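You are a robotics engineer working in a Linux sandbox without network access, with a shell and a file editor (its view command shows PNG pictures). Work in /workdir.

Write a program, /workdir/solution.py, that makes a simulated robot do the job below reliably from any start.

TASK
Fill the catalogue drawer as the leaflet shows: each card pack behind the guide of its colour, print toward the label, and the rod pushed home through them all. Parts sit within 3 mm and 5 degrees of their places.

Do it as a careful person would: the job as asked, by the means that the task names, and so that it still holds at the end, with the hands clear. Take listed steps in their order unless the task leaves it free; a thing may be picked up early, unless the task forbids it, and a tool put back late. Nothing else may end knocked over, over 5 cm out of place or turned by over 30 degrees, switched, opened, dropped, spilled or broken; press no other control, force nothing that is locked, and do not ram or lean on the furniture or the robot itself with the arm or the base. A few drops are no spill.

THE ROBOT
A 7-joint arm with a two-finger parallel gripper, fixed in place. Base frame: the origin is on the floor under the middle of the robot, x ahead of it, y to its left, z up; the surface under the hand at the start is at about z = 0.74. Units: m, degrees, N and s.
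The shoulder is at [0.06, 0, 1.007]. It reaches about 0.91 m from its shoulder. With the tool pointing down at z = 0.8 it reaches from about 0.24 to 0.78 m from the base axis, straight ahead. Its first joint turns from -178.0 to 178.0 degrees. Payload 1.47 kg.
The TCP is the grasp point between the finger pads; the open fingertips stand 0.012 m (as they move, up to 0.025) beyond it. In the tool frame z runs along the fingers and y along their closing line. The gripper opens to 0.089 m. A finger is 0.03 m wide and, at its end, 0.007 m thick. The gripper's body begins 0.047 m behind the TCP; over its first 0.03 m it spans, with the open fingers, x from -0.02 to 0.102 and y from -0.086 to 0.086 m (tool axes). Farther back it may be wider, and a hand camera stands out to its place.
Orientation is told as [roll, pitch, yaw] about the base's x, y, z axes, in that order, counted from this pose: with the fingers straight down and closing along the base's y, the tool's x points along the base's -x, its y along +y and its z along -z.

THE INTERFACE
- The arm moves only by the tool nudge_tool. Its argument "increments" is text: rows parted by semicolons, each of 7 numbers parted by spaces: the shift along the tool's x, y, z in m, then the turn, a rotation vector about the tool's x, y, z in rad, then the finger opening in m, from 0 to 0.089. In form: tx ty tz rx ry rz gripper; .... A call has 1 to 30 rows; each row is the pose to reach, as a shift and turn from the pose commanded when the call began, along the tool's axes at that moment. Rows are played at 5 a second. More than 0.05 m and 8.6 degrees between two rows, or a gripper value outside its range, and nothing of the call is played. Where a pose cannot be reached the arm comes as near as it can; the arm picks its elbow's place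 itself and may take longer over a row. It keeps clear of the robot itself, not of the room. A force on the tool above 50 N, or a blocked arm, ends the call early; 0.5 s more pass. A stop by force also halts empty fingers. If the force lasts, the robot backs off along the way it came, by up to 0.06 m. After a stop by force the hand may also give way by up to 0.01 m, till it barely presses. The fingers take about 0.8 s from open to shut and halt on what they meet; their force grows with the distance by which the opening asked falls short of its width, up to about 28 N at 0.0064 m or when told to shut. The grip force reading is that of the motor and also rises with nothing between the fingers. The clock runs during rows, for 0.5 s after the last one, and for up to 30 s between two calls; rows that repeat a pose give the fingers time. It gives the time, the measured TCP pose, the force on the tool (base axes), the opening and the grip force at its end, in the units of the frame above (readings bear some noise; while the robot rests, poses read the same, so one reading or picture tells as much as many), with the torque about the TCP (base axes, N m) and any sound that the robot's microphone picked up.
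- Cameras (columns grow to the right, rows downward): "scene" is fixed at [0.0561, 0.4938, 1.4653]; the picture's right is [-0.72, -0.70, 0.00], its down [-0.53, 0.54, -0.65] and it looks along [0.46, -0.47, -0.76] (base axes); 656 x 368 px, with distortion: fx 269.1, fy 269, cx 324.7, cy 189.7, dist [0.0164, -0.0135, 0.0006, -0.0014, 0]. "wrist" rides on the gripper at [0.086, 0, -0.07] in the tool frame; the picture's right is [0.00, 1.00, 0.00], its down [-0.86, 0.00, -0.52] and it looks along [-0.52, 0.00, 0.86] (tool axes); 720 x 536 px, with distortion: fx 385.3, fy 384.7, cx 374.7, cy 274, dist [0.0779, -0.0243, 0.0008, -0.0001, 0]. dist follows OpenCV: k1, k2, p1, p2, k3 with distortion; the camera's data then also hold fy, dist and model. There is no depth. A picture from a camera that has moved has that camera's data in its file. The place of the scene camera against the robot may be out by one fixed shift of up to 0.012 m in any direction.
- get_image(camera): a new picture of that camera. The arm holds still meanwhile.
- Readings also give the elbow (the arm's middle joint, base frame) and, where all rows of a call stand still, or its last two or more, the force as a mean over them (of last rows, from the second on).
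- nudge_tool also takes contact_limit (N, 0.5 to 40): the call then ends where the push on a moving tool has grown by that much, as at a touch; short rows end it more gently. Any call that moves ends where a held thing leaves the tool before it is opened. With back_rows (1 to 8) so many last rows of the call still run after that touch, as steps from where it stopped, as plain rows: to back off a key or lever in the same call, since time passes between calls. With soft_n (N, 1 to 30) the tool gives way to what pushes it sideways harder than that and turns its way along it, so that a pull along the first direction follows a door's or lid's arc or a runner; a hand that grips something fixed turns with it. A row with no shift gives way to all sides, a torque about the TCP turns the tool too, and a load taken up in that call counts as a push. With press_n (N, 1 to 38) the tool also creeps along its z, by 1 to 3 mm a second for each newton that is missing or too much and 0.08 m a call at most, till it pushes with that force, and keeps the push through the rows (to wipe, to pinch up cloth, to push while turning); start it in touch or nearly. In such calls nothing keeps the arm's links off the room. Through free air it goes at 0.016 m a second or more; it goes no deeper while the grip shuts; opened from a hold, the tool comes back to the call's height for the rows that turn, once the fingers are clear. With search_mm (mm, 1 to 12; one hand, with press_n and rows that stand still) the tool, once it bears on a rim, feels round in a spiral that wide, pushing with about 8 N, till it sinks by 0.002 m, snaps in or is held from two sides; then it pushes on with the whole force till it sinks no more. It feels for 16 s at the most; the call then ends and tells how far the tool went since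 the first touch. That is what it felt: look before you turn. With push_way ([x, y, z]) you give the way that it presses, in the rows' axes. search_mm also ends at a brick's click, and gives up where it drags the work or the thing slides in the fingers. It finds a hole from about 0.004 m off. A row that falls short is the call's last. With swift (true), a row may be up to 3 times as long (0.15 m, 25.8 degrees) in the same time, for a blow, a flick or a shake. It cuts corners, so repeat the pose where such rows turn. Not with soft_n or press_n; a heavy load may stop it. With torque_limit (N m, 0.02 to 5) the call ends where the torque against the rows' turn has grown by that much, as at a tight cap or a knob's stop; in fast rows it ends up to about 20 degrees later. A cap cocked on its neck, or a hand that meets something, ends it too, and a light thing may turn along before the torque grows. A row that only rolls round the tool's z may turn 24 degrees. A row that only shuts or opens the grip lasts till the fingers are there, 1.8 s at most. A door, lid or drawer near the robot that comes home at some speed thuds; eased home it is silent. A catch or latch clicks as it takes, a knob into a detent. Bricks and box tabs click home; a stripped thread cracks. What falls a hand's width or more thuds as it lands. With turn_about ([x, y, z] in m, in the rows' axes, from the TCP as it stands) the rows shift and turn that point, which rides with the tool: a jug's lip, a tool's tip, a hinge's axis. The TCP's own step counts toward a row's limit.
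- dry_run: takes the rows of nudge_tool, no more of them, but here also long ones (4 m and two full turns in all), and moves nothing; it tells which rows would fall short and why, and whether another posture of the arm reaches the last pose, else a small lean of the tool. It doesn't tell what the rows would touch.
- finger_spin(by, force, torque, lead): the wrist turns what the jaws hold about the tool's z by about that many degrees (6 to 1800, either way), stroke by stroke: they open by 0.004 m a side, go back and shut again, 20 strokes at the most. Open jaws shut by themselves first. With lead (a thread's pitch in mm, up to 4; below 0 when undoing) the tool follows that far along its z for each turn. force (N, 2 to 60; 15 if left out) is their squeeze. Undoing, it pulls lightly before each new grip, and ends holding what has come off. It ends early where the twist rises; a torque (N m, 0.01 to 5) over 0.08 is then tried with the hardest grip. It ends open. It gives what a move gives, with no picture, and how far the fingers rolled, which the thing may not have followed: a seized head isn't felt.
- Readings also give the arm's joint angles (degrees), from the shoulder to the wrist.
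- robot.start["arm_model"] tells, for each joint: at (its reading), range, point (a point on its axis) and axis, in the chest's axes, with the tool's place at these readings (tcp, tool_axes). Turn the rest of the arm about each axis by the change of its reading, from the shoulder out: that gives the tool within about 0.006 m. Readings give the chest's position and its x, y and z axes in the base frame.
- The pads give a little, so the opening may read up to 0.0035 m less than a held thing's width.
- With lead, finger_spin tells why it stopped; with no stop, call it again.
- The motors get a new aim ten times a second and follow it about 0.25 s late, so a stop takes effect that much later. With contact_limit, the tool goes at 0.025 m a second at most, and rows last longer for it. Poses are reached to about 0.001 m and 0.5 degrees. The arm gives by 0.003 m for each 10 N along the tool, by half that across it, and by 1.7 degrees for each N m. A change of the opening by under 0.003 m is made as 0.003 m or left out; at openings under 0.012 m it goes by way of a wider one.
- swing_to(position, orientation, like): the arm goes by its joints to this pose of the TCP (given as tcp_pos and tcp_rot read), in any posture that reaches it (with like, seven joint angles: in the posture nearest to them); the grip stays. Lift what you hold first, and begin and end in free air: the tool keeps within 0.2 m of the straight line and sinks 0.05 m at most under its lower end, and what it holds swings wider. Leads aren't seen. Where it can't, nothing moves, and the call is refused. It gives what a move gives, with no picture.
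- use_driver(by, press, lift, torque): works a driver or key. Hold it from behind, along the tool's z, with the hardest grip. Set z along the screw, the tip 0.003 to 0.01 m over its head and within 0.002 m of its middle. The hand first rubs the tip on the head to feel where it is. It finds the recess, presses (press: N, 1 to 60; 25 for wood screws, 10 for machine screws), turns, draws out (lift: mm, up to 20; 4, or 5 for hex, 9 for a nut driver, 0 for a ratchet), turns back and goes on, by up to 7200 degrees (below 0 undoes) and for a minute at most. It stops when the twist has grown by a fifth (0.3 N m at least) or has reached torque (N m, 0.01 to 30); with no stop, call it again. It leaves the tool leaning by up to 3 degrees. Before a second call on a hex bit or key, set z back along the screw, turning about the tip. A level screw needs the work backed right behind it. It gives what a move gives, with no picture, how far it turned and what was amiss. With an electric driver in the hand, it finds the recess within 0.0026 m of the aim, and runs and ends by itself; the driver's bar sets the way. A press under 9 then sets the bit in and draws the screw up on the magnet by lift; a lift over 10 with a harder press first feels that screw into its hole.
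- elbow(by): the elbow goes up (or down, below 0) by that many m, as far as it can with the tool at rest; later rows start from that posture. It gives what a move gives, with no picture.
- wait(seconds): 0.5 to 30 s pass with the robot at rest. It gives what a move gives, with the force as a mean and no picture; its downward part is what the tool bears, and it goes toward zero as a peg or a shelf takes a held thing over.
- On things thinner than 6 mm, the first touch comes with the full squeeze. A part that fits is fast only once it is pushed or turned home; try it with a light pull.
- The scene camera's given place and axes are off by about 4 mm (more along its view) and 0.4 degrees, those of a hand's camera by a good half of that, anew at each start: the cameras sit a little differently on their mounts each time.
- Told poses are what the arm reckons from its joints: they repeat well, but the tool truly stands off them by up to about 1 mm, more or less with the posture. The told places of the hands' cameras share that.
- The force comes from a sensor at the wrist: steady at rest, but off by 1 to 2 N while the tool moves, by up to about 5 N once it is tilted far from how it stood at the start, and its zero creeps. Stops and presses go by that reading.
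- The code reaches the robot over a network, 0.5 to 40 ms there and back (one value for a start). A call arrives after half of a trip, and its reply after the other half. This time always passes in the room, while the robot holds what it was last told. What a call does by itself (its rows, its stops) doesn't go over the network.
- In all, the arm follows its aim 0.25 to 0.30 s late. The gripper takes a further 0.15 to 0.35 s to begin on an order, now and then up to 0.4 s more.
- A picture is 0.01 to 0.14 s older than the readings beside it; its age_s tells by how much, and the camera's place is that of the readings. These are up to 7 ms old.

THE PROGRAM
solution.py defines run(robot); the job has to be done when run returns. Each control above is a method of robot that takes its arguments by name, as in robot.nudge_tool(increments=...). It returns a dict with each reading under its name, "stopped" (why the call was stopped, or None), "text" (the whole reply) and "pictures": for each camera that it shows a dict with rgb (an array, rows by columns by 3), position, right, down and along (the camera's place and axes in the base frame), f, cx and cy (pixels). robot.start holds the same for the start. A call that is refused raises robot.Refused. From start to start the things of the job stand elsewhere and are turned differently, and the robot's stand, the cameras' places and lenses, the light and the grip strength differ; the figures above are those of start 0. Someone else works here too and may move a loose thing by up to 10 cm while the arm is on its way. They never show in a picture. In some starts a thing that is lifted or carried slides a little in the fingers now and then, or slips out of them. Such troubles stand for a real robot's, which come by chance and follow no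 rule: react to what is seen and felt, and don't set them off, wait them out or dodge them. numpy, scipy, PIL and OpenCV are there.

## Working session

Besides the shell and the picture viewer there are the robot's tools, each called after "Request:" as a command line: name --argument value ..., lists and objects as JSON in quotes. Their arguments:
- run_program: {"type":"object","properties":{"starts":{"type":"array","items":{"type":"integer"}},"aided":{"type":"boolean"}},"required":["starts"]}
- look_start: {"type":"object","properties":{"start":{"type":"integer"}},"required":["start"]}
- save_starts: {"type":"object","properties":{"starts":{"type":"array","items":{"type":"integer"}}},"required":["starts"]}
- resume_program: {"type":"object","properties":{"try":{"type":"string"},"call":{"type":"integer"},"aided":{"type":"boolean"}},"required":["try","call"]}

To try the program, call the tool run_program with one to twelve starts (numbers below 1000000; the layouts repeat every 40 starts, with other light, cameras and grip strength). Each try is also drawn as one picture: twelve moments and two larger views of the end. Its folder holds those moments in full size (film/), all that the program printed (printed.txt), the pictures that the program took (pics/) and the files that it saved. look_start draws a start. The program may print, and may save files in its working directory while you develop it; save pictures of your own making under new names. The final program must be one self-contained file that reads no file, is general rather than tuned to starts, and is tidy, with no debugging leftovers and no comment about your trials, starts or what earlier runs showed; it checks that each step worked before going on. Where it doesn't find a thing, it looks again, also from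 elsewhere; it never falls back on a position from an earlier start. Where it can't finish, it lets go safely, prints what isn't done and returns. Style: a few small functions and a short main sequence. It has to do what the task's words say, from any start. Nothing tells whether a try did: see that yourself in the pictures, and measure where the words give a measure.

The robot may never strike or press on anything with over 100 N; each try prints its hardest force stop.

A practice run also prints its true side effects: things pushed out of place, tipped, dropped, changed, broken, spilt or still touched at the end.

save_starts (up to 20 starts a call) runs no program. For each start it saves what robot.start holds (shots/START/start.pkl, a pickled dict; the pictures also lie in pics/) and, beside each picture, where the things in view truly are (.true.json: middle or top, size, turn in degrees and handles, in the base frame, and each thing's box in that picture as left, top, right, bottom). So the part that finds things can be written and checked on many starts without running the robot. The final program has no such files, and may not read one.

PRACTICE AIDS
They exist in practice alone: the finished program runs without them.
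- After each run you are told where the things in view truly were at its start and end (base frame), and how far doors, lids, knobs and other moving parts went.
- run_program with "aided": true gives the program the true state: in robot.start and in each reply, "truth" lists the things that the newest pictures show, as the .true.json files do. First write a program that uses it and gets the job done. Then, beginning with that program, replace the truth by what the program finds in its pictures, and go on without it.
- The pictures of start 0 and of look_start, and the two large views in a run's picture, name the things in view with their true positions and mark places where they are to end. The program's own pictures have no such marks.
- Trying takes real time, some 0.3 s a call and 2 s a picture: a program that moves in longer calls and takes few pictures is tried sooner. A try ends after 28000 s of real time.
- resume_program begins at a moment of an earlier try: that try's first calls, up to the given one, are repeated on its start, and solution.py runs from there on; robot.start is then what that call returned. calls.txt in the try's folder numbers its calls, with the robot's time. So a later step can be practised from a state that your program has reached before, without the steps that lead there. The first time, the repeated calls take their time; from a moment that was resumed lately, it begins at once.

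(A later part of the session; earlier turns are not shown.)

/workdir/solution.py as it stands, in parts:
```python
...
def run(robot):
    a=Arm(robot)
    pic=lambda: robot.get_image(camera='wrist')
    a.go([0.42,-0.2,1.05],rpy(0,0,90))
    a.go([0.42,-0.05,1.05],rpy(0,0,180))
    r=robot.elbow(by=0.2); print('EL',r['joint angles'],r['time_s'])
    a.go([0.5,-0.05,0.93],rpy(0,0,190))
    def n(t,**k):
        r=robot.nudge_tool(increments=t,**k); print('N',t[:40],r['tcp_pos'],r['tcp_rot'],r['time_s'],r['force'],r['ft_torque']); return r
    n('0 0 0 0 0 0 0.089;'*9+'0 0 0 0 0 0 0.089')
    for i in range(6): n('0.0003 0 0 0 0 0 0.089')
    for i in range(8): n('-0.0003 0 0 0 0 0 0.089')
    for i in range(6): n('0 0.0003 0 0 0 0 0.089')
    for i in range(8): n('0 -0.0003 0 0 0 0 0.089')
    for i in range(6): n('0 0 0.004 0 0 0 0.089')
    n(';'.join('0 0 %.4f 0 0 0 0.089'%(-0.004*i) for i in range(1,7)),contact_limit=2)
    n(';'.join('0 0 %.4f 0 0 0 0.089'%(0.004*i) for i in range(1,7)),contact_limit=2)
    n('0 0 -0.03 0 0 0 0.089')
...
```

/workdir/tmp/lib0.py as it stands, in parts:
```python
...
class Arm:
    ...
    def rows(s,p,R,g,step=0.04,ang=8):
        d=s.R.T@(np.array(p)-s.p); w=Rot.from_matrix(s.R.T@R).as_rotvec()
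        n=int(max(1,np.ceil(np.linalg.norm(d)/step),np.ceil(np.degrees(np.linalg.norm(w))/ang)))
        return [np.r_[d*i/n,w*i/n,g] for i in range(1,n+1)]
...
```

Request:
run_program --starts '[0]'

```text
start 0: the program ran to its end; ended at 82 s after 74 calls; force stops 0; side effects: none; picture: runs/007_start0/film.png
truly, at the start (base frame, m): catalogue drawer middle [0.497, -0.048, 0.787], turned -79.0 degrees; guide card middle [0.443, -0.403, 0.793], turned -83.0 degrees; card pack middle [0.532, 0.324, 0.783], turned -85.0 degrees; guide card middle [0.456, -0.51, 0.793], turned -83.0 degrees; card pack middle [0.33, 0.364, 0.783], turned -88.0 degrees; guide card middle [0.43, -0.295, 0.793], turned -83.0 degrees; card pack middle [0.337, 0.196, 0.783], turned -88.0 degrees; guide card middle [0.447, -0.438, 0.793], turned -83.0 degrees; card pack middle [0.537, 0.268, 0.783], turned -85.0 degrees; guide card middle [0.434, -0.331, 0.793], turned -83.0 degrees; card pack middle [0.334, 0.252, 0.783], turned -88.0 degrees; guide card middle [0.451, -0.474, 0.793], turned -83.0 degrees; card pack middle [0.527, 0.379, 0.783], turned -85.0 degrees; guide card middle [0.439, -0.367, 0.793], turned -83.0 degrees; card pack middle [0.332, 0.308, 0.783], turned -88.0 degrees; follower block middle [0.543, 0.212, 0.785], turned -85.0 degrees
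truly, at the end (base frame, m): catalogue drawer middle [0.497, -0.048, 0.787], turned -79.0 degrees; guide card middle [0.443, -0.403, 0.793], turned -83.0 degrees; card pack middle [0.532, 0.324, 0.783], turned -85.0 degrees; guide card middle [0.456, -0.51, 0.793], turned -83.0 degrees; card pack middle [0.33, 0.364, 0.783], turned -88.0 degrees; guide card middle [0.43, -0.295, 0.793], turned -83.0 degrees; card pack middle [0.337, 0.196, 0.783], turned -88.0 degrees; guide card middle [0.447, -0.438, 0.793], turned -83.0 degrees; card pack middle [0.537, 0.268, 0.783], turned -85.0 degrees; guide card middle [0.434, -0.331, 0.793], turned -83.0 degrees; card pack middle [0.334, 0.252, 0.783], turned -88.0 degrees; guide card middle [0.451, -0.474, 0.793], turned -83.0 degrees; card pack middle [0.527, 0.379, 0.783], turned -85.0 degrees; guide card middle [0.439, -0.367, 0.793], turned -83.0 degrees; card pack middle [0.332, 0.308, 0.783], turned -88.0 degrees; follower block middle [0.543, 0.212, 0.785], turned -85.0 degrees
[0.0, 1.0, 0.0], [0.0, 0.0, 1.0]]
stopped in row 5: the force on the tool changed by as much as was asked; the commanded pose now lies on the row's line, as far along as the tool got
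TOUCH 0.024 [0.5185, -0.1629, 0.8595] [0.1, 0.0, 0.0] 0.0239 [0.0, 0.03, 0.0]
go [ 0.5187 -0.163   0.865 ] -> [0.518, -0.1629, 0.8649] [-0.1, -0.2, 101.1] F [0.3, 0.0, 0.1] w 0.0239 t 68.6 None [-15.6, 10.6, -4.1, 121.9, 1.3, 47.6, 58.4] []
go [ 0.5187 -0.163   0.865 ] -> [0.5181, -0.1628, 0.865] [-0.1, -0.2, 101.1] F [0.3, 0.0, 0.1] w 0.0 t 70.0 None [-15.6, 10.5, -4.1, 121.9, 1.3, 47.6, 58.4] []
go [ 0.5187 -0.163   0.83  ] -> [0.5186, -0.1628, 0.8586] [-0.1, -0.2, 101.1] F [-0.4, 0.3, 1.5] w 0.0 t 73.0 stopped in row 5: the force on the tool changed by as much as was asked; the commanded pose now lies on the row's line, as far along as the tool got [-15.6, 11.3, -4.1, 122.1, 1.3, 46.7, 58.4] []
time_s: 73.0
tcp_pos: [0.5186, -0.1628, 0.8586]
tcp_rot: [-0.1, -0.2, 101.1]
force: [-0.4, 0.3, 1.5]
ft_torque: [-0.03, 0.05, 0.0]
width: 0.0
gripper_force: 22.9
joint angles: [-15.6, 11.3, -4.1, 122.1, 1.3, 46.7, 58.4]
elbow: [0.1629, -0.0331, 1.2842]
joints allow a turn about the tool's z of: [120.0, -240.0]
chest position: [-0.0001, -0.0002, 1.0069]
chest axes: [[1.0, 0.0, 0.0], [0.0, 1.0, 0.0], [0.0, 0.0, 1.0]]
stopped in row 5: the force on the tool changed by as much as was asked; the commanded pose now lies on the row's line, as far along as the tool got
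TOUCH 0.0 [0.5186, -0.1628, 0.8586] [-0.4, 0.3, 1.5] 0.0 [-0.03, 0.05, 0.0]
go [ 0.5187 -0.163   0.865 ] -> [0.5182, -0.1628, 0.8649] [-0.1, -0.2, 101.1] F [0.1, 0.1, 0.1] w 0.0 t 73.8 None [-15.6, 10.6, -4.2, 121.9, 1.3, 47.6, 58.4] []
go [ 0.5187 -0.163   0.95  ] -> [0.5181, -0.163, 0.9498] [-0.2, -0.1, 101.0] F [-0.1, 0.3, 0.0] w 0.0888 t 74.9 None [-15.2, 4.0, -4.6, 115.2, 0.5, 60.7, 59.0] []
go [ 0.5 -0.2  1. ] -> [0.5001, -0.2005, 0.9999] [-0.3, 0.2, 30.0] F [0.1, 0.1, 0.2] w 0.0888 t 77.3 None [-15.9, 1.4, -8.5, 109.9, -0.1, 68.6, 125.6] []
go [ 0.6298 -0.235   0.8577] -> [0.6292, -0.2356, 0.8582] [-0.2, -28.7, 0.2] F [0.0, -0.5, -0.1] w 0.0888 t 79.2 None [-21.1, 22.7, -1.8, 115.4, 37.5, 18.6, 124.0] []
go [ 0.6472 -0.235   0.8477] -> [0.6466, -0.2353, 0.848] [-0.3, -28.8, 0.2] F [0.1, -0.3, -0.1] w 0.0888 t 79.9 None [-20.3, 26.3, -1.9, 111.9, 37.2, 18.3, 125.0] []
go [ 0.5 -0.2  1. ] -> [0.4998, -0.1999, 0.9997] [-0.3, 0.0, 30.1] F [0.4, 0.0, -0.2] w 0.0888 t 81.7 None [-12.5, 1.3, -12.0, 110.1, 0.1, 68.5, 125.4] []
```

```bash
cd /workdir; grep -E "^N|TOUCH|^EL" runs/007_start0/printed.txt | sed 's/0 0 0 0.089//' | cut -c1-95; grep "^go" runs/007_start0/printed.txt | sed -n 3p | cut -c1-100; P=runs/007_start0/pics; F=($(ls $P/*_wrist.png)); python3 -c "
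import cv2; im=cv2.imread('${F[2]}')[::-1,::-1][150:450,100:650]; cv2.imwrite('tmp/a.png',cv2.resize(im,None,fx=2.6,fy=2.6,interpolation=cv2.INTER_CUBIC))"; echo ${F[@]}
```

```text
EL [-8.3, -22.5, 0.3, 125.4, 0.1, 77.0, -8.1] 6.8
N 0 0 0 ;0 0 0 0 0 0 0.089;0 0  [0.5001, -0.0498, 0.93] [0.0, 0.0, -170.2] 10.8 [0.2, 0.2, 0.1]
N 0.0003 0 0  [0.5001, -0.0498, 0.93] [0.0, 0.0, -170.2] 11.5 [0.1, 0.2, 0.1] [-0.04, 0.02, 0.0
N 0.0003 0 0  [0.5001, -0.0498, 0.93] [0.0, 0.0, -170.2] 12.3 [0.2, 0.0, 0.2] [0.0, 0.03, 0.0]
N 0.0003 0 0  [0.5007, -0.0506, 0.9299] [0.0, 0.0, -170.2] 13.0 [0.2, 0.0, 0.1] [0.01, 0.04, 0.
N 0.0003 0 0  [0.5017, -0.0497, 0.9298] [0.0, -0.1, -170.2] 13.7 [0.0, 0.0, -0.1] [-0.01, 0.01,
N 0.0003 0 0  [0.5017, -0.0498, 0.9299] [0.0, 0.0, -170.2] 14.5 [0.0, 0.1, 0.0] [-0.01, 0.0, 0.
N 0.0003 0 0  [0.5017, -0.0498, 0.9299] [0.0, 0.0, -170.2] 15.2 [0.0, 0.0, 0.0] [-0.01, 0.0, 0.
N -0.0003 0 0  [0.5017, -0.0498, 0.9299] [0.0, 0.0, -170.2] 15.9 [0.1, 0.0, 0.1] [0.0, 0.03, 0.
N -0.0003 0 0  [0.5017, -0.0498, 0.9299] [0.0, 0.0, -170.2] 16.7 [0.2, 0.1, 0.2] [-0.03, 0.03, 
N -0.0003 0 0  [0.5017, -0.0498, 0.9299] [0.0, 0.0, -170.2] 17.4 [0.1, 0.0, 0.0] [0.0, 0.02, 0.
N -0.0003 0 0  [0.5009, -0.0508, 0.9302] [0.0, 0.0, -170.2] 18.2 [0.0, 0.0, 0.0] [-0.01, 0.01, 
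N -0.0003 0 0  [0.5001, -0.0499, 0.9299] [0.0, 0.0, -170.2] 18.9 [0.3, 0.2, 0.1] [-0.03, 0.06, 
N -0.0003 0 0  [0.5001, -0.05, 0.9299] [0.0, 0.0, -170.2] 19.6 [0.3, 0.1, 0.1] [-0.01, 0.05, 0.
N -0.0003 0 0  [0.5001, -0.05, 0.9298] [0.0, 0.0, -170.2] 20.4 [0.3, 0.0, 0.1] [0.0, 0.05, 0.0]
N -0.0003 0 0  [0.4993, -0.0508, 0.93] [0.0, 0.0, -170.2] 21.1 [0.1, 0.2, 0.3] [-0.03, 0.02, 0.
N 0 0.0003 0  [0.4993, -0.0508, 0.93] [0.0, 0.0, -170.2] 21.9 [0.1, 0.1, 0.2] [-0.01, 0.02, 0.0
N 0 0.0003 0  [0.4993, -0.0508, 0.9299] [0.0, 0.0, -170.2] 22.6 [0.1, 0.2, 0.3] [-0.03, 0.02, 0
N 0 0.0003 0  [0.4993, -0.0508, 0.93] [0.0, 0.0, -170.2] 23.3 [0.2, 0.0, 0.1] [0.0, 0.04, 0.0]
N 0 0.0003 0  [0.5001, -0.0516, 0.93] [0.0, 0.0, -170.2] 24.1 [0.1, 0.0, 0.3] [0.0, 0.02, 0.0]
N 0 0.0003 0  [0.5001, -0.0515, 0.93] [0.0, 0.0, -170.2] 24.8 [0.2, 0.1, 0.2] [-0.01, 0.03, 0.0
N 0 0.0003 0  [0.4991, -0.0523, 0.9299] [0.0, 0.0, -170.2] 25.6 [0.0, 0.1, 0.2] [-0.01, 0.01, 0
N 0 -0.0003 0  [0.4992, -0.0522, 0.9299] [0.0, 0.0, -170.2] 26.3 [0.2, -0.1, 0.2] [0.02, 0.03, 
N 0 -0.0003 0  [0.5001, -0.0514, 0.9299] [0.0, 0.0, -170.2] 27.0 [-0.1, -0.1, 0.1] [0.01, -0.01
N 0 -0.0003 0  [0.5, -0.0514, 0.9299] [0.0, 0.0, -170.2] 27.8 [0.1, -0.1, -0.1] [0.01, 0.03, 0.
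N 0 -0.0003 0  [0.4994, -0.0505, 0.93] [0.0, 0.0, -170.2] 28.5 [-0.2, 0.2, 0.1] [-0.03, -0.02, 
N 0 -0.0003 0  [0.4994, -0.0506, 0.93] [0.0, 0.0, -170.2] 29.3 [0.2, 0.0, 0.1] [0.0, 0.03, 0.0]
N 0 -0.0003 0  [0.4994, -0.0506, 0.93] [0.0, 0.0, -170.2] 30.0 [-0.2, 0.0, 0.0] [0.0, -0.02, 0.
N 0 -0.0003 0  [0.4994, -0.0506, 0.93] [0.0, 0.0, -170.2] 30.7 [0.1, -0.1, 0.1] [0.01, 0.02, 0.
N 0 -0.0003 0  [0.4994, -0.0491, 0.9297] [0.0, 0.0, -170.2] 31.5 [0.1, -0.1, -0.1] [0.01, 0.03,
N 0 0 0.004  [0.4994, -0.0492, 0.9258] [0.0, -0.1, -170.2] 32.2 [0.1, 0.2, 0.2] [-0.03, 0.01, 0
N 0 0 0.004  [0.4992, -0.0499, 0.9221] [0.0, -0.1, -170.1] 33.0 [0.1, 0.0, 0.2] [0.01, 0.02, 0.
N 0 0 0.004  [0.4991, -0.0499, 0.9175] [0.0, -0.1, -170.2] 33.7 [0.0, 0.1, 0.2] [-0.02, 0.0, 0.
N 0 0 0.004  [0.4994, -0.0498, 0.9143] [0.0, 0.0, -170.2] 34.4 [-0.1, -0.1, 0.1] [0.0, -0.02, 0
N 0 0 0.004  [0.4992, -0.05, 0.9099] [0.0, -0.1, -170.2] 35.2 [0.2, 0.2, 0.1] [-0.03, 0.03, 0.0
N 0 0 0.004  [0.4995, -0.0497, 0.9057] [0.0, 0.0, -170.2] 35.9 [0.2, 0.0, 0.2] [-0.01, 0.03, 0.
N 0 0 -0.0040 ;0 0 -0.0080 0 0  [0.4994, -0.0501, 0.9307] [0.0, 0.0, -170.2] 37.7 [0.2, 0.0, -0
N 0 0 0.0040 ;0 0 0.0080 0 0 0  [0.4991, -0.0498, 0.9059] [0.0, -0.1, -170.2] 39.4 [0.3, 0.1, 0
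N 0 0 -0.03  [0.4991, -0.0501, 0.9363] [0.0, 0.0, -170.2] 40.1 [0.1, -0.3, 0.3] [0.03, 0.03, 0.
N 0 0 0  [0.4992, -0.0501, 0.9362] [0.0, 0.0, -170.2] 40.9 [0.2, 0.0, 0.2] [0.0, 0.03, 0.0]
TOUCH 0.089 [0.5196, -0.1624, 0.8467] [0.2, 0.0, 0.6] 0.0888 [0.01, 0.04, 0.0]
TOUCH 0.06 [0.5188, -0.1629, 0.8554] [0.0, 0.3, 1.3] 0.0601 [-0.02, 0.05, 0.0]
TOUCH 0.04 [0.5189, -0.1628, 0.8585] [0.4, 0.1, 0.3] 0.0399 [-0.02, 0.06, 0.0]
TOUCH 0.024 [0.5185, -0.1629, 0.8595] [0.1, 0.0, 0.0] 0.0239 [0.0, 0.03, 0.0]
TOUCH 0.0 [0.5186, -0.1628, 0.8586] [-0.4, 0.3, 1.5] 0.0 [-0.03, 0.05, 0.0]
go [ 0.5  -0.05  0.93] -> [0.5001, -0.0496, 0.9298] [0.0, -0.2, -170.1] F [0.4, 0.1, 0.1] w 0.0888 t
runs/007_start0/pics/000_wrist.png runs/007_start0/pics/085_wrist.png runs/007_start0/pics/087_wrist.png
```

View /workdir/tmp/a.png

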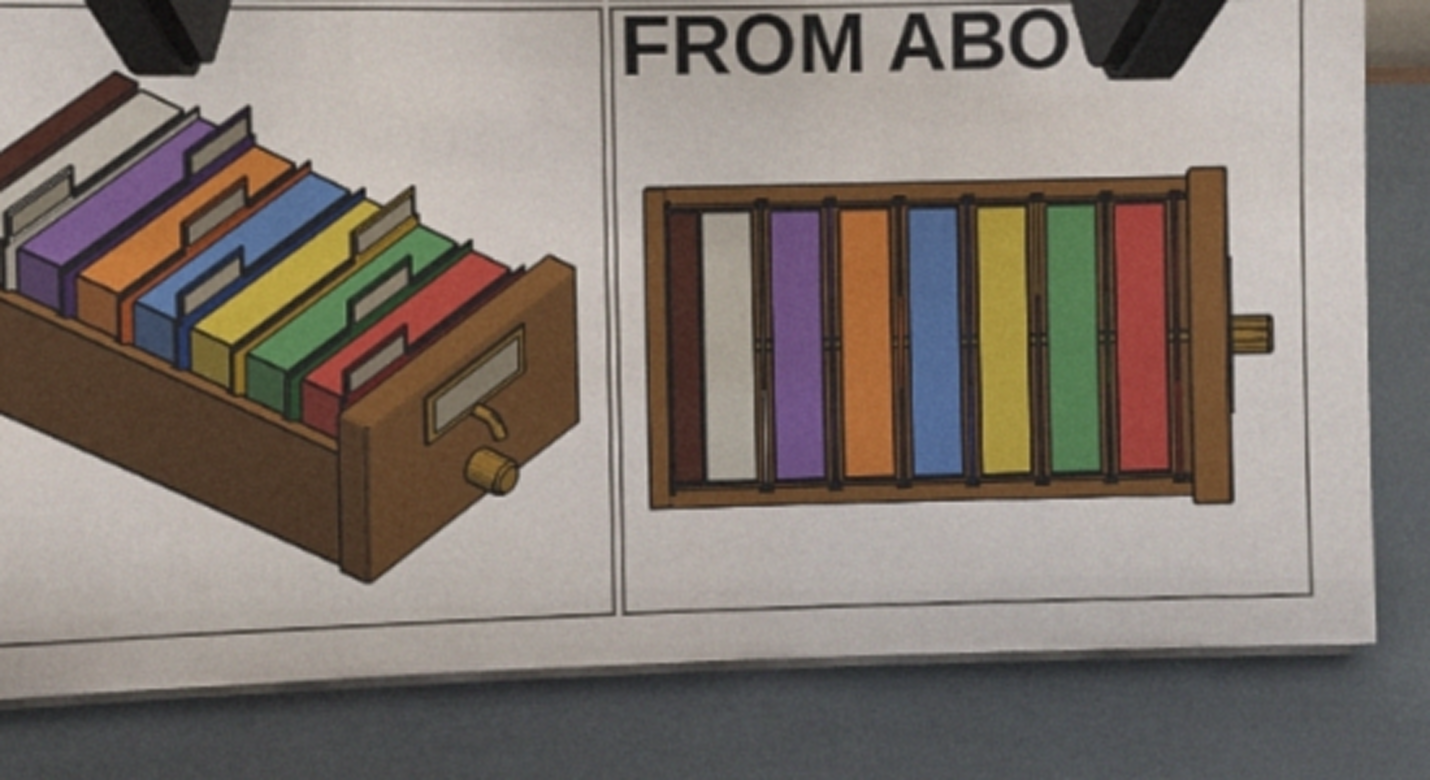

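```bash
cd /workdir; cat > solution.py <<'E'
import numpy as np
from scipy.spatial.transform import Rotation as Rot
R0=np.diag([-1.,1,-1])
def rpy(r,p,y): return Rot.from_euler('xyz',[r,p,y],degrees=True).as_matrix()@R0
def ori(h,l): return rpy(0,l,180+h)
def run(robot):
    st=robot.start
    S=dict(p=np.array(st['tcp_pos']),h=-180*np.sign(st['joint angles'][6]),l=0)
    def go(p,h,l,g=0.089):
        p=np.array(p,float); n=int(np.ceil(max(np.linalg.norm(p-S['p'])/0.045,np.hypot(h-S['h'],l-S['l'])/8,1)))
        Ra=ori(S['h'],S['l']); rows=[]
        for t in np.arange(1,n+1)/n:
            rows.append(np.r_[Ra.T@(p-S['p'])*t,Rot.from_matrix(Ra.T@ori(S['h']+(h-S['h'])*t,S['l']+(l-S['l'])*t)).as_rotvec(),g])
        r=robot.nudge_tool(increments=';'.join(' '.join('%.5f'%v for v in x) for x in rows))
        S.update(p=p,h=h,l=l)
        if r['stopped'] or np.linalg.norm(p-r['tcp_pos'])>0.003: print('short',p.round(2),h,l,r['tcp_pos'],r['joint angles'],r['stopped']); S['p']=np.array(r['tcp_pos'])
    def look(t,h,l,dist):
        R=ori(h,l); cam=np.array(t)-dist*R@np.array([-0.517,0,0.856]); go(cam-R@np.array([0.086,0,-0.07]),h,l); robot.get_image(camera='wrist')
    az=np.degrees(np.arctan2(*S['p'][1::-1]))
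    go(np.r_[S['p'][:2],1.1],(S['h']+az)/2,0); go(np.r_[S['p'][:2],1.1],az,0); robot.elbow(by=0.2)
    for a in (-48,-24,0,24,48)[::1 if az<0 else -1]:
        go([0.5*np.cos(np.radians(a)),0.5*np.sin(np.radians(a)),1.12],a,28); robot.get_image(camera='wrist')
    th=st['truth']; th=th['things'] if isinstance(th,dict) else th
    d=[t for t in th if t['name']=='catalogue drawer'][0]; h=(d['yaw']+90+90-np.degrees(np.arctan2(d['centre'][1],d['centre'][0])))%180-90+np.degrees(np.arctan2(d['centre'][1],d['centre'][0]))
    for dh in (-65,0,65): look(np.r_[d['centre'][:2],0.8],h+dh,20,0.31)
    for name in ('card pack','guide card'):
        t=[t for t in th if t['name']==name][0]; c=np.array(t['centre']); a=np.degrees(np.arctan2(c[1],c[0])); h=(t['yaw']+180-a)%180-90+a
        look(np.r_[c[:2],0.82],h,20,0.24)
E
```

```text
(no output)
```

Request:
run_program --starts '[3,4,7,8,11,13,16,18,26,29,37,38]' --aided true

```text
start 3: the program ran to its end; ended at 33 s after 23 calls; force stops 0; side effects: none; picture: runs/008_start3/film.png
truly, at the start (base frame, m): catalogue drawer middle [0.63, -0.039, 0.787], turned -75.0 degrees; guide card middle [0.561, -0.371, 0.793], turned -118.0 degrees; card pack middle [0.678, 0.31, 0.783], turned -108.0 degrees; guide card middle [0.511, -0.467, 0.793], turned -118.0 degrees; card pack middle [0.421, 0.357, 0.783], turned -90.0 degrees; guide card middle [0.612, -0.276, 0.793], turned -118.0 degrees; card pack middle [0.421, 0.189, 0.783], turned -90.0 degrees; guide card middle [0.544, -0.403, 0.793], turned -118.0 degrees; card pack middle [0.66, 0.257, 0.783], turned -108.0 degrees; guide card middle [0.595, -0.308, 0.793], turned -118.0 degrees; card pack middle [0.421, 0.245, 0.783], turned -90.0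 degrees; guide card middle [0.528, -0.435, 0.793], turned -118.0 degrees; card pack middle [0.695, 0.364, 0.783], turned -108.0 degrees; guide card middle [0.578, -0.339, 0.793], turned -118.0 degrees; card pack middle [0.421, 0.301, 0.783], turned -90.0 degrees; follower block middle [0.643, 0.204, 0.785], turned -108.0 degrees
truly, at the end (base frame, m): catalogue drawer middle [0.63, -0.039, 0.787], turned -75.0 degrees; guide card middle [0.561, -0.371, 0.793], turned -118.0 degrees; card pack middle [0.678, 0.31, 0.783], turned -108.0 degrees; guide card middle [0.511, -0.467, 0.793], turned -118.0 degrees; card pack middle [0.421, 0.357, 0.783], turned -90.0 degrees; guide card middle [0.612, -0.276, 0.793], turned -118.0 degrees; card pack middle [0.421, 0.189, 0.783], turned -90.0 degrees; guide card middle [0.544, -0.403, 0.793], turned -118.0 degrees; card pack middle [0.66, 0.257, 0.783], turned -108.0 degrees; guide card middle [0.595, -0.308, 0.793], turned -118.0 degrees; card pack middle [0.421, 0.245, 0.783], turned -90.0 degrees; guide card middle [0.528, -0.435, 0.793], turned -118.0 degrees; card pack middle [0.695, 0.364, 0.783], turned -108.0 degrees; guide card middle [0.578, -0.339, 0.793], turned -118.0 degrees; card pack middle [0.421, 0.301, 0.783], turned -90.0 degrees; follower block middle [0.643, 0.204, 0.785], turned -108.0 degrees

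start 4: the program ran to its end; ended at 32 s after 23 calls; force stops 0; side effects: none; picture: runs/008_start4/film.png
truly, at the start (base frame, m): catalogue drawer middle [0.57, -0.052, 0.787], turned -102.0 degrees; guide card middle [0.449, -0.413, 0.793], turned -99.0 degrees; card pack middle [0.618, 0.29, 0.783], turned -84.0 degrees; guide card middle [0.433, -0.52, 0.793], turned -99.0 degrees; card pack middle [0.375, 0.346, 0.783], turned -85.0 degrees; guide card middle [0.466, -0.306, 0.793], turned -99.0 degrees; card pack middle [0.389, 0.179, 0.783], turned -85.0 degrees; guide card middle [0.444, -0.449, 0.793], turned -99.0 degrees; card pack middle [0.625, 0.235, 0.783], turned -84.0 degrees; guide card middle [0.46, -0.342, 0.793], turned -99.0 degrees; card pack middle [0.384, 0.235, 0.783], turned -85.0 degrees; guide card middle [0.438, -0.484, 0.793], turned -99.0 degrees; card pack middle [0.612, 0.346, 0.783], turned -84.0 degrees; guide card middle [0.455, -0.378, 0.793], turned -99.0 degrees; card pack middle [0.379, 0.29, 0.783], turned -85.0 degrees; follower block middle [0.631, 0.179, 0.785], turned -84.0 degrees
truly, at the end (base frame, m): catalogue drawer middle [0.57, -0.052, 0.787], turned -102.0 degrees; guide card middle [0.449, -0.413, 0.793], turned -99.0 degrees; guide card middle [0.433, -0.52, 0.793], turned -99.0 degrees; card pack middle [0.375, 0.346, 0.783], turned -85.0 degrees; guide card middle [0.466, -0.306, 0.793], turned -99.0 degrees; card pack middle [0.389, 0.179, 0.783], turned -85.0 degrees; guide card middle [0.444, -0.449, 0.793], turned -99.0 degrees; guide card middle [0.46, -0.342, 0.793], turned -99.0 degrees; card pack middle [0.384, 0.235, 0.783], turned -85.0 degrees; guide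 card middle [0.438, -0.484, 0.793], turned -99.0 degrees; card pack middle [0.612, 0.346, 0.783], turned -84.0 degrees; guide card middle [0.455, -0.378, 0.793], turned -99.0 degrees; card pack middle [0.379, 0.29, 0.783], turned -85.0 degrees; card rod middle [0.372, -0.089, 0.77], turned -101.0 degrees; guide stand middle [0.449, -0.412, 0.753], turned -99.0 degrees; rod rest middle [0.371, -0.095, 0.757], turned -101.0 degrees

start 7: the program ran to its end; ended at 33 s after 23 calls; force stops 0; side effects: none; picture: runs/008_start7/film.png
truly, at the start (base frame, m): catalogue drawer middle [0.71, 0.016, 0.787], turned -108.0 degrees; guide card middle [0.548, -0.348, 0.793], turned -112.0 degrees; card pack middle [0.668, 0.388, 0.783], turned -99.0 degrees; guide card middle [0.508, -0.449, 0.793], turned -112.0 degrees; card pack middle [0.478, 0.444, 0.783], turned -92.0 degrees; guide card middle [0.588, -0.248, 0.793], turned -112.0 degrees; card pack middle [0.472, 0.276, 0.783], turned -92.0 degrees; guide card middle [0.534, -0.382, 0.793], turned -112.0 degrees; card pack middle [0.659, 0.333, 0.783], turned -99.0 degrees; guide card middle [0.574, -0.281, 0.793], turned -112.0 degrees; card pack middle [0.474, 0.332, 0.783], turned -92.0 degrees; guide card middle [0.521, -0.415, 0.793], turned -112.0 degrees; card pack middle [0.677, 0.444, 0.783], turned -99.0 degrees; guide card middle [0.561, -0.315, 0.793], turned -112.0 degrees; card pack middle [0.476, 0.388, 0.783], turned -92.0 degrees; follower block middle [0.65, 0.278, 0.785], turned -99.0 degrees
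truly, at the end (base frame, m): catalogue drawer middle [0.71, 0.016, 0.787], turned -108.0 degrees; guide card middle [0.548, -0.348, 0.793], turned -112.0 degrees; card pack middle [0.668, 0.388, 0.783], turned -99.0 degrees; guide card middle [0.508, -0.449, 0.793], turned -112.0 degrees; card pack middle [0.478, 0.444, 0.783], turned -92.0 degrees; guide card middle [0.588, -0.248, 0.793], turned -112.0 degrees; card pack middle [0.472, 0.276, 0.783], turned -92.0 degrees; guide card middle [0.534, -0.382, 0.793], turned -112.0 degrees; card pack middle [0.659, 0.333, 0.783], turned -99.0 degrees; guide card middle [0.574, -0.281, 0.793], turned -112.0 degrees; card pack middle [0.474, 0.332, 0.783], turned -92.0 degrees; guide card middle [0.521, -0.415, 0.793], turned -112.0 degrees; card pack middle [0.677, 0.444, 0.783], turned -99.0 degrees; guide card middle [0.561, -0.315, 0.793], turned -112.0 degrees; card pack middle [0.476, 0.388, 0.783], turned -92.0 degrees; follower block middle [0.65, 0.278, 0.785], turned -99.0 degrees

start 8: the program ran to its end; ended at 32 s after 23 calls; force stops 0; side effects: none; picture: runs/008_start8/film.png
truly, at the start (base frame, m): catalogue drawer middle [0.557, 0.019, 0.787], turned -109.0 degrees; guide card middle [0.395, -0.37, 0.793], turned -81.0 degrees; card pack middle [0.548, 0.369, 0.783], turned -84.0 degrees; guide card middle [0.411, -0.477, 0.793], turned -81.0 degrees; card pack middle [0.334, 0.441, 0.783], turned -85.0 degrees; guide card middle [0.378, -0.263, 0.793], turned -81.0 degrees; card pack middle [0.349, 0.273, 0.783], turned -85.0 degrees; guide card middle [0.4, -0.406, 0.793], turned -81.0 degrees; card pack middle [0.554, 0.313, 0.783], turned -84.0 degrees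; guide card middle [0.383, -0.299, 0.793], turned -81.0 degrees; card pack middle [0.344, 0.329, 0.783], turned -85.0 degrees; guide card middle [0.406, -0.441, 0.793], turned -81.0 degrees; card pack middle [0.542, 0.424, 0.783], turned -84.0 degrees; guide card middle [0.389, -0.334, 0.793], turned -81.0 degrees; card pack middle [0.339, 0.385, 0.783], turned -85.0 degrees; follower block middle [0.56, 0.257, 0.785], turned -84.0 degrees
truly, at the end (base frame, m): catalogue drawer middle [0.557, 0.019, 0.787], turned -109.0 degrees; guide card middle [0.395, -0.37, 0.793], turned -81.0 degrees; guide card middle [0.411, -0.477, 0.793], turned -81.0 degrees; card pack middle [0.334, 0.441, 0.783], turned -85.0 degrees; guide card middle [0.378, -0.263, 0.793], turned -81.0 degrees; guide card middle [0.4, -0.406, 0.793], turned -81.0 degrees; guide card middle [0.383, -0.299, 0.793], turned -81.0 degrees; guide card middle [0.406, -0.441, 0.793], turned -81.0 degrees; guide card middle [0.389, -0.334, 0.793], turned -81.0 degrees; card rod middle [0.321, 0.01, 0.77], turned -69.0 degrees; guide stand middle [0.394, -0.369, 0.753], turned -81.0 degrees; scrap tray middle [0.47, -0.72, 0.757], turned -90.0 degrees; rod rest middle [0.323, 0.004, 0.757], turned -69.0 degrees

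start 11: the program ran to its end; ended at 33 s after 23 calls; force stops 0; side effects: none; picture: runs/008_start11/film.png
truly, at the start (base frame, m): catalogue drawer middle [0.566, -0.162, 0.787], turned -88.0 degrees; guide card middle [0.535, -0.518, 0.793], turned -71.0 degrees; card pack middle [0.623, 0.201, 0.783], turned -78.0 degrees; guide card middle [0.571, -0.62, 0.793], turned -71.0 degrees; card pack middle [0.381, 0.255, 0.783], turned -87.0 degrees; guide card middle [0.499, -0.416, 0.793], turned -71.0 degrees; card pack middle [0.391, 0.088, 0.783], turned -87.0 degrees; guide card middle [0.547, -0.552, 0.793], turned -71.0 degrees; card pack middle [0.635, 0.146, 0.783], turned -78.0 degrees; guide card middle [0.511, -0.45, 0.793], turned -71.0 degrees; card pack middle [0.387, 0.144, 0.783], turned -87.0 degrees; guide card middle [0.559, -0.586, 0.793], turned -71.0 degrees; card pack middle [0.612, 0.255, 0.783], turned -78.0 degrees; guide card middle [0.523, -0.484, 0.793], turned -71.0 degrees; card pack middle [0.384, 0.2, 0.783], turned -87.0 degrees; follower block middle [0.646, 0.091, 0.785], turned -78.0 degrees
truly, at the end (base frame, m): catalogue drawer middle [0.566, -0.162, 0.787], turned -88.0 degrees; guide card middle [0.535, -0.518, 0.793], turned -71.0 degrees; guide card middle [0.571, -0.62, 0.793], turned -71.0 degrees; guide card middle [0.499, -0.416, 0.793], turned -71.0 degrees; guide card middle [0.547, -0.552, 0.793], turned -71.0 degrees; guide card middle [0.511, -0.45, 0.793], turned -71.0 degrees; guide card middle [0.559, -0.586, 0.793], turned -71.0 degrees; guide card middle [0.523, -0.484, 0.793], turned -71.0 degrees; card rod middle [0.417, -0.207, 0.77], turned -97.0 degrees;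 guide stand middle [0.535, -0.517, 0.753], turned -71.0 degrees; rod rest middle [0.416, -0.213, 0.757], turned -97.0 degrees; scrap tray middle [0.52, -0.87, 0.757], turned -90.0 degrees; leaflet middle [0.8, -0.238, 0.873], turned -87.0 degrees

start 13: the program ran to its end; ended at 31 s after 23 calls; force stops 0; side effects: none; picture: runs/008_start13/film.png
truly, at the start (base frame, m): catalogue drawer middle [0.576, -0.085, 0.787], turned -80.0 degrees; guide card middle [0.425, -0.422, 0.793], turned -106.0 degrees; card pack middle [0.598, 0.259, 0.783], turned -60.0 degrees; guide card middle [0.396, -0.526, 0.793], turned -106.0 degrees; card pack middle [0.389, 0.331, 0.783], turned -91.0 degrees; guide card middle [0.455, -0.318, 0.793], turned -106.0 degrees; card pack middle [0.388, 0.163, 0.783], turned -91.0 degrees; guide card middle [0.415, -0.456, 0.793], turned -106.0 degrees; card pack middle [0.626, 0.211, 0.783], turned -60.0 degrees; guide card middle [0.445, -0.353, 0.793], turned -106.0 degrees; card pack middle [0.388, 0.219, 0.783], turned -91.0 degrees; guide card middle [0.405, -0.491, 0.793], turned -106.0 degrees; card pack middle [0.569, 0.307, 0.783], turned -60.0 degrees; guide card middle [0.435, -0.387, 0.793], turned -106.0 degrees; card pack middle [0.389, 0.275, 0.783], turned -91.0 degrees; follower block middle [0.654, 0.162, 0.785], turned -60.0 degrees
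truly, at the end (base frame, m): catalogue drawer middle [0.576, -0.085, 0.787], turned -80.0 degrees; guide card middle [0.425, -0.422, 0.793], turned -106.0 degrees; card pack middle [0.598, 0.259, 0.783], turned -60.0 degrees; guide card middle [0.396, -0.526, 0.793], turned -106.0 degrees; card pack middle [0.389, 0.331, 0.783], turned -91.0 degrees; guide card middle [0.455, -0.318, 0.793], turned -106.0 degrees; card pack middle [0.388, 0.163, 0.783], turned -91.0 degrees; guide card middle [0.415, -0.456, 0.793], turned -106.0 degrees; card pack middle [0.626, 0.211, 0.783], turned -60.0 degrees; guide card middle [0.445, -0.353, 0.793], turned -106.0 degrees; card pack middle [0.388, 0.219, 0.783], turned -91.0 degrees; guide card middle [0.405, -0.491, 0.793], turned -106.0 degrees; card pack middle [0.569, 0.307, 0.783], turned -60.0 degrees; guide card middle [0.435, -0.387, 0.793], turned -106.0 degrees; card pack middle [0.389, 0.275, 0.783], turned -91.0 degrees; follower block middle [0.654, 0.162, 0.785], turned -60.0 degrees

start 16: the program ran to its end; ended at 33 s after 23 calls; force stops 0; side effects: none; picture: runs/008_start16/film.png
truly, at the start (base frame, m): catalogue drawer middle [0.678, -0.093, 0.787], turned -65.0 degrees; guide card middle [0.548, -0.42, 0.793], turned -60.0 degrees; card pack middle [0.718, 0.273, 0.783], turned -108.0 degrees; guide card middle [0.602, -0.514, 0.793], turned -60.0 degrees; card pack middle [0.475, 0.297, 0.783], turned -81.0 degrees; guide card middle [0.494, -0.327, 0.793], turned -60.0 degrees; card pack middle [0.501, 0.131, 0.783], turned -81.0 degrees; guide card middle [0.566, -0.452, 0.793], turned -60.0 degrees; card pack middle [0.701, 0.22, 0.783], turned -108.0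 degrees; guide card middle [0.512, -0.358, 0.793], turned -60.0 degrees; card pack middle [0.493, 0.186, 0.783], turned -81.0 degrees; guide card middle [0.584, -0.483, 0.793], turned -60.0 degrees; card pack middle [0.735, 0.327, 0.783], turned -108.0 degrees; guide card middle [0.53, -0.389, 0.793], turned -60.0 degrees; card pack middle [0.484, 0.242, 0.783], turned -81.0 degrees; follower block middle [0.683, 0.167, 0.785], turned -108.0 degrees
truly, at the end (base frame, m): catalogue drawer middle [0.678, -0.093, 0.787], turned -65.0 degrees; guide card middle [0.548, -0.42, 0.793], turned -60.0 degrees; card pack middle [0.718, 0.273, 0.783], turned -108.0 degrees; guide card middle [0.602, -0.514, 0.793], turned -60.0 degrees; card pack middle [0.475, 0.297, 0.783], turned -81.0 degrees; guide card middle [0.494, -0.327, 0.793], turned -60.0 degrees; card pack middle [0.501, 0.131, 0.783], turned -81.0 degrees; guide card middle [0.566, -0.452, 0.793], turned -60.0 degrees; card pack middle [0.701, 0.22, 0.783], turned -108.0 degrees; guide card middle [0.512, -0.358, 0.793], turned -60.0 degrees; card pack middle [0.493, 0.186, 0.783], turned -81.0 degrees; guide card middle [0.584, -0.483, 0.793], turned -60.0 degrees; card pack middle [0.735, 0.327, 0.783], turned -108.0 degrees; guide card middle [0.53, -0.389, 0.793], turned -60.0 degrees; card pack middle [0.484, 0.242, 0.783], turned -81.0 degrees; follower block middle [0.683, 0.167, 0.785], turned -108.0 degrees

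start 18: the program ran to its end; ended at 32 s after 23 calls; force stops 0; side effects: none; picture: runs/008_start18/film.png
truly, at the start (base frame, m): catalogue drawer middle [0.624, -0.064, 0.787], turned 79.0 degrees; guide card middle [0.564, -0.443, 0.793], turned -81.0 degrees; card pack middle [0.686, 0.267, 0.783], turned -98.0 degrees; guide card middle [0.58, -0.55, 0.793], turned -81.0 degrees; card pack middle [0.425, 0.323, 0.783], turned -91.0 degrees; guide card middle [0.548, -0.336, 0.793], turned -81.0 degrees; card pack middle [0.422, 0.155, 0.783], turned -91.0 degrees; guide card middle [0.569, -0.479, 0.793], turned -81.0 degrees; card pack middle [0.678, 0.211, 0.783], turned -98.0 degrees; guide card middle [0.553, -0.372, 0.793], turned -81.0 degrees; card pack middle [0.423, 0.211, 0.783], turned -91.0 degrees; guide card middle [0.574, -0.514, 0.793], turned -81.0 degrees; card pack middle [0.694, 0.322, 0.783], turned -98.0 degrees; guide card middle [0.558, -0.408, 0.793], turned -81.0 degrees; card pack middle [0.424, 0.267, 0.783], turned -91.0 degrees; follower block middle [0.67, 0.156, 0.785], turned -98.0 degrees
truly, at the end (base frame, m): catalogue drawer middle [0.624, -0.064, 0.787], turned 79.0 degrees; guide card middle [0.564, -0.443, 0.793], turned -81.0 degrees; card pack middle [0.686, 0.267, 0.783], turned -98.0 degrees; guide card middle [0.58, -0.55, 0.793], turned -81.0 degrees; card pack middle [0.425, 0.323, 0.783], turned -91.0 degrees; guide card middle [0.548, -0.336, 0.793], turned -81.0 degrees; card pack middle [0.422, 0.155, 0.783], turned -91.0 degrees; guide card middle [0.569, -0.479, 0.793], turned -81.0 degrees; card pack middle [0.678, 0.211, 0.783], turned -98.0 degrees; guide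 card middle [0.553, -0.372, 0.793], turned -81.0 degrees; card pack middle [0.423, 0.211, 0.783], turned -91.0 degrees; guide card middle [0.574, -0.514, 0.793], turned -81.0 degrees; card pack middle [0.694, 0.322, 0.783], turned -98.0 degrees; guide card middle [0.558, -0.408, 0.793], turned -81.0 degrees; card pack middle [0.424, 0.267, 0.783], turned -91.0 degrees; follower block middle [0.67, 0.156, 0.785], turned -98.0 degrees

start 26: the program ran to its end; ended at 32 s after 23 calls; force stops 0; side effects: none; picture: runs/008_start26/film.png
truly, at the start (base frame, m): catalogue drawer middle [0.684, -0.123, 0.787], turned -88.0 degrees; guide card middle [0.602, -0.463, 0.793], turned -125.0 degrees; card pack middle [0.651, 0.24, 0.783], turned -82.0 degrees; guide card middle [0.54, -0.551, 0.793], turned -125.0 degrees; card pack middle [0.472, 0.315, 0.783], turned -90.0 degrees; guide card middle [0.663, -0.374, 0.793], turned -125.0 degrees; card pack middle [0.474, 0.147, 0.783], turned -90.0 degrees; guide card middle [0.581, -0.492, 0.793], turned -125.0 degrees; card pack middle [0.659, 0.184, 0.783], turned -82.0 degrees; guide card middle [0.643, -0.403, 0.793], turned -125.0 degrees; card pack middle [0.473, 0.203, 0.783], turned -90.0 degrees; guide card middle [0.561, -0.522, 0.793], turned -125.0 degrees; card pack middle [0.643, 0.295, 0.783], turned -82.0 degrees; guide card middle [0.622, -0.433, 0.793], turned -125.0 degrees; card pack middle [0.473, 0.259, 0.783], turned -90.0 degrees; follower block middle [0.667, 0.129, 0.785], turned -82.0 degrees
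truly, at the end (base frame, m): catalogue drawer middle [0.684, -0.123, 0.787], turned -88.0 degrees; guide card middle [0.602, -0.463, 0.793], turned -125.0 degrees; card pack middle [0.651, 0.24, 0.783], turned -82.0 degrees; guide card middle [0.54, -0.551, 0.793], turned -125.0 degrees; card pack middle [0.472, 0.315, 0.783], turned -90.0 degrees; guide card middle [0.663, -0.374, 0.793], turned -125.0 degrees; card pack middle [0.474, 0.147, 0.783], turned -90.0 degrees; guide card middle [0.581, -0.492, 0.793], turned -125.0 degrees; card pack middle [0.659, 0.184, 0.783], turned -82.0 degrees; guide card middle [0.643, -0.403, 0.793], turned -125.0 degrees; card pack middle [0.473, 0.203, 0.783], turned -90.0 degrees; guide card middle [0.561, -0.522, 0.793], turned -125.0 degrees; card pack middle [0.643, 0.295, 0.783], turned -82.0 degrees; guide card middle [0.622, -0.433, 0.793], turned -125.0 degrees; card pack middle [0.473, 0.259, 0.783], turned -90.0 degrees; follower block middle [0.667, 0.129, 0.785], turned -82.0 degrees

start 29: the program ran to its end; ended at 30 s after 23 calls; force stops 0; side effects: none; picture: runs/008_start29/film.png
truly, at the start (base frame, m): catalogue drawer middle [0.478, 0.0, 0.787], turned 91.0 degrees; guide card middle [0.464, -0.34, 0.793], turned -92.0 degrees; card pack middle [0.565, 0.335, 0.783], turned -101.0 degrees; guide card middle [0.461, -0.448, 0.793], turned -92.0 degrees; card pack middle [0.345, 0.42, 0.783], turned -89.0 degrees; guide card middle [0.467, -0.232, 0.793], turned -92.0 degrees; card pack middle [0.348, 0.252, 0.783], turned -89.0 degrees; guide card middle [0.463, -0.376, 0.793], turned -92.0 degrees; card pack middle [0.554, 0.281, 0.783], turned -101.0 degrees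; guide card middle [0.466, -0.268, 0.793], turned -92.0 degrees; card pack middle [0.347, 0.308, 0.783], turned -89.0 degrees; guide card middle [0.462, -0.412, 0.793], turned -92.0 degrees; card pack middle [0.576, 0.39, 0.783], turned -101.0 degrees; guide card middle [0.465, -0.304, 0.793], turned -92.0 degrees; card pack middle [0.346, 0.364, 0.783], turned -89.0 degrees; follower block middle [0.543, 0.226, 0.785], turned -101.0 degrees
truly, at the end (base frame, m): catalogue drawer middle [0.478, 0.0, 0.787], turned 91.0 degrees; guide card middle [0.464, -0.34, 0.793], turned -92.0 degrees; card pack middle [0.565, 0.335, 0.783], turned -101.0 degrees; guide card middle [0.461, -0.448, 0.793], turned -92.0 degrees; card pack middle [0.345, 0.42, 0.783], turned -89.0 degrees; guide card middle [0.467, -0.232, 0.793], turned -92.0 degrees; card pack middle [0.348, 0.252, 0.783], turned -89.0 degrees; guide card middle [0.463, -0.376, 0.793], turned -92.0 degrees; card pack middle [0.554, 0.281, 0.783], turned -101.0 degrees; guide card middle [0.466, -0.268, 0.793], turned -92.0 degrees; card pack middle [0.347, 0.308, 0.783], turned -89.0 degrees; guide card middle [0.462, -0.412, 0.793], turned -92.0 degrees; card pack middle [0.576, 0.39, 0.783], turned -101.0 degrees; guide card middle [0.465, -0.304, 0.793], turned -92.0 degrees; card pack middle [0.346, 0.364, 0.783], turned -89.0 degrees; follower block middle [0.543, 0.226, 0.785], turned -101.0 degrees

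start 37: the program ran to its end; ended at 33 s after 23 calls; force stops 0; side effects: none; picture: runs/008_start37/film.png
truly, at the start (base frame, m): catalogue drawer middle [0.523, 0.305, 0.787], turned -38.0 degrees; guide card middle [0.697, 0.023, 0.793], turned -31.0 degrees; card pack middle [0.333, 0.665, 0.783], turned -61.0 degrees; guide card middle [0.79, -0.032, 0.793], turned -31.0 degrees; card pack middle [0.096, 0.541, 0.783], turned -46.0 degrees; guide card middle [0.603, 0.077, 0.793], turned -31.0 degrees; card pack middle [0.214, 0.42, 0.783], turned -46.0 degrees; guide card middle [0.728, 0.004, 0.793], turned -31.0 degrees; card pack middle [0.36, 0.616, 0.783], turned -61.0 degrees; guide card middle [0.634, 0.059, 0.793], turned -31.0 degrees; card pack middle [0.174, 0.46, 0.783], turned -46.0 degrees; guide card middle [0.759, -0.014, 0.793], turned -31.0 degrees; card pack middle [0.306, 0.714, 0.783], turned -61.0 degrees; guide card middle [0.666, 0.041, 0.793], turned -31.0 degrees; card pack middle [0.135, 0.501, 0.783], turned -46.0 degrees; follower block middle [0.388, 0.567, 0.785], turned -61.0 degrees
truly, at the end (base frame, m): catalogue drawer middle [0.523, 0.305, 0.787], turned -38.0 degrees; guide card middle [0.697, 0.023, 0.793], turned -31.0 degrees; card pack middle [0.333, 0.665, 0.783], turned -61.0 degrees; guide card middle [0.79, -0.032, 0.793], turned -31.0 degrees; card pack middle [0.096, 0.541, 0.783], turned -46.0 degrees; guide card middle [0.603, 0.077, 0.793], turned -31.0 degrees; card pack middle [0.214, 0.42, 0.783], turned -46.0 degrees; guide card middle [0.728, 0.004, 0.793], turned -31.0 degrees; card pack middle [0.36, 0.616, 0.783], turned -61.0 degrees; guide card middle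 [0.634, 0.059, 0.793], turned -31.0 degrees; card pack middle [0.174, 0.46, 0.783], turned -46.0 degrees; guide card middle [0.759, -0.014, 0.793], turned -31.0 degrees; card pack middle [0.306, 0.714, 0.783], turned -61.0 degrees; guide card middle [0.666, 0.041, 0.793], turned -31.0 degrees; card pack middle [0.135, 0.501, 0.783], turned -46.0 degrees; follower block middle [0.388, 0.567, 0.785], turned -61.0 degrees

start 38: the program ran to its end; ended at 33 s after 23 calls; force stops 0; side effects: none; picture: runs/008_start38/film.png
truly, at the start (base frame, m): catalogue drawer middle [0.68, 0.012, 0.787], turned -83.0 degrees; guide card middle [0.529, -0.379, 0.793], turned -88.0 degrees; card pack middle [0.73, 0.349, 0.783], turned -89.0 degrees; guide card middle [0.533, -0.487, 0.793], turned -88.0 degrees; card pack middle [0.496, 0.351, 0.783], turned -93.0 degrees; guide card middle [0.524, -0.271, 0.793], turned -88.0 degrees; card pack middle [0.487, 0.183, 0.783], turned -93.0 degrees; guide card middle [0.53, -0.415, 0.793], turned -88.0 degrees; card pack middle [0.731, 0.293, 0.783], turned -89.0 degrees; guide card middle [0.526, -0.307, 0.793], turned -88.0 degrees; card pack middle [0.49, 0.239, 0.783], turned -93.0 degrees; guide card middle [0.531, -0.451, 0.793], turned -88.0 degrees; card pack middle [0.729, 0.405, 0.783], turned -89.0 degrees; guide card middle [0.527, -0.343, 0.793], turned -88.0 degrees; card pack middle [0.493, 0.295, 0.783], turned -93.0 degrees; follower block middle [0.732, 0.237, 0.785], turned -89.0 degrees
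truly, at the end (base frame, m): catalogue drawer middle [0.68, 0.012, 0.787], turned -83.0 degrees; guide card middle [0.529, -0.379, 0.793], turned -88.0 degrees; card pack middle [0.73, 0.349, 0.783], turned -89.0 degrees; guide card middle [0.533, -0.487, 0.793], turned -88.0 degrees; card pack middle [0.496, 0.351, 0.783], turned -93.0 degrees; guide card middle [0.524, -0.271, 0.793], turned -88.0 degrees; card pack middle [0.487, 0.183, 0.783], turned -93.0 degrees; guide card middle [0.53, -0.415, 0.793], turned -88.0 degrees; card pack middle [0.731, 0.293, 0.783], turned -89.0 degrees; guide card middle [0.526, -0.307, 0.793], turned -88.0 degrees; card pack middle [0.49, 0.239, 0.783], turned -93.0 degrees; guide card middle [0.531, -0.451, 0.793], turned -88.0 degrees; card pack middle [0.729, 0.405, 0.783], turned -89.0 degrees; guide card middle [0.527, -0.343, 0.793], turned -88.0 degrees; card pack middle [0.493, 0.295, 0.783], turned -93.0 degrees; follower block middle [0.732, 0.237, 0.785], turned -89.0 degrees
```

```bash
cd /workdir; cat runs/008_start*/printed.txt | head
python3 - <<'E'
import cv2,glob,numpy as np
ims=[]
for s,ks in ((3,(2,3)),(8,(3,4)),(16,(3,4)),(13,(2,4)),(37,(2,3)),(7,(3,4))):
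    F=sorted(glob.glob(f'/workdir/runs/008_start{s}/pics/*_wrist.png'))
    ims+=[cv2.resize(cv2.imread(F[k]),None,fx=.66,fy=.66,interpolation=cv2.INTER_AREA) for k in ks]
cv2.imwrite('/workdir/tmp/a.png',np.vstack([np.hstack(ims[i:i+4]) for i in (0,4,8)]))
E
```

```text
(no output)
```

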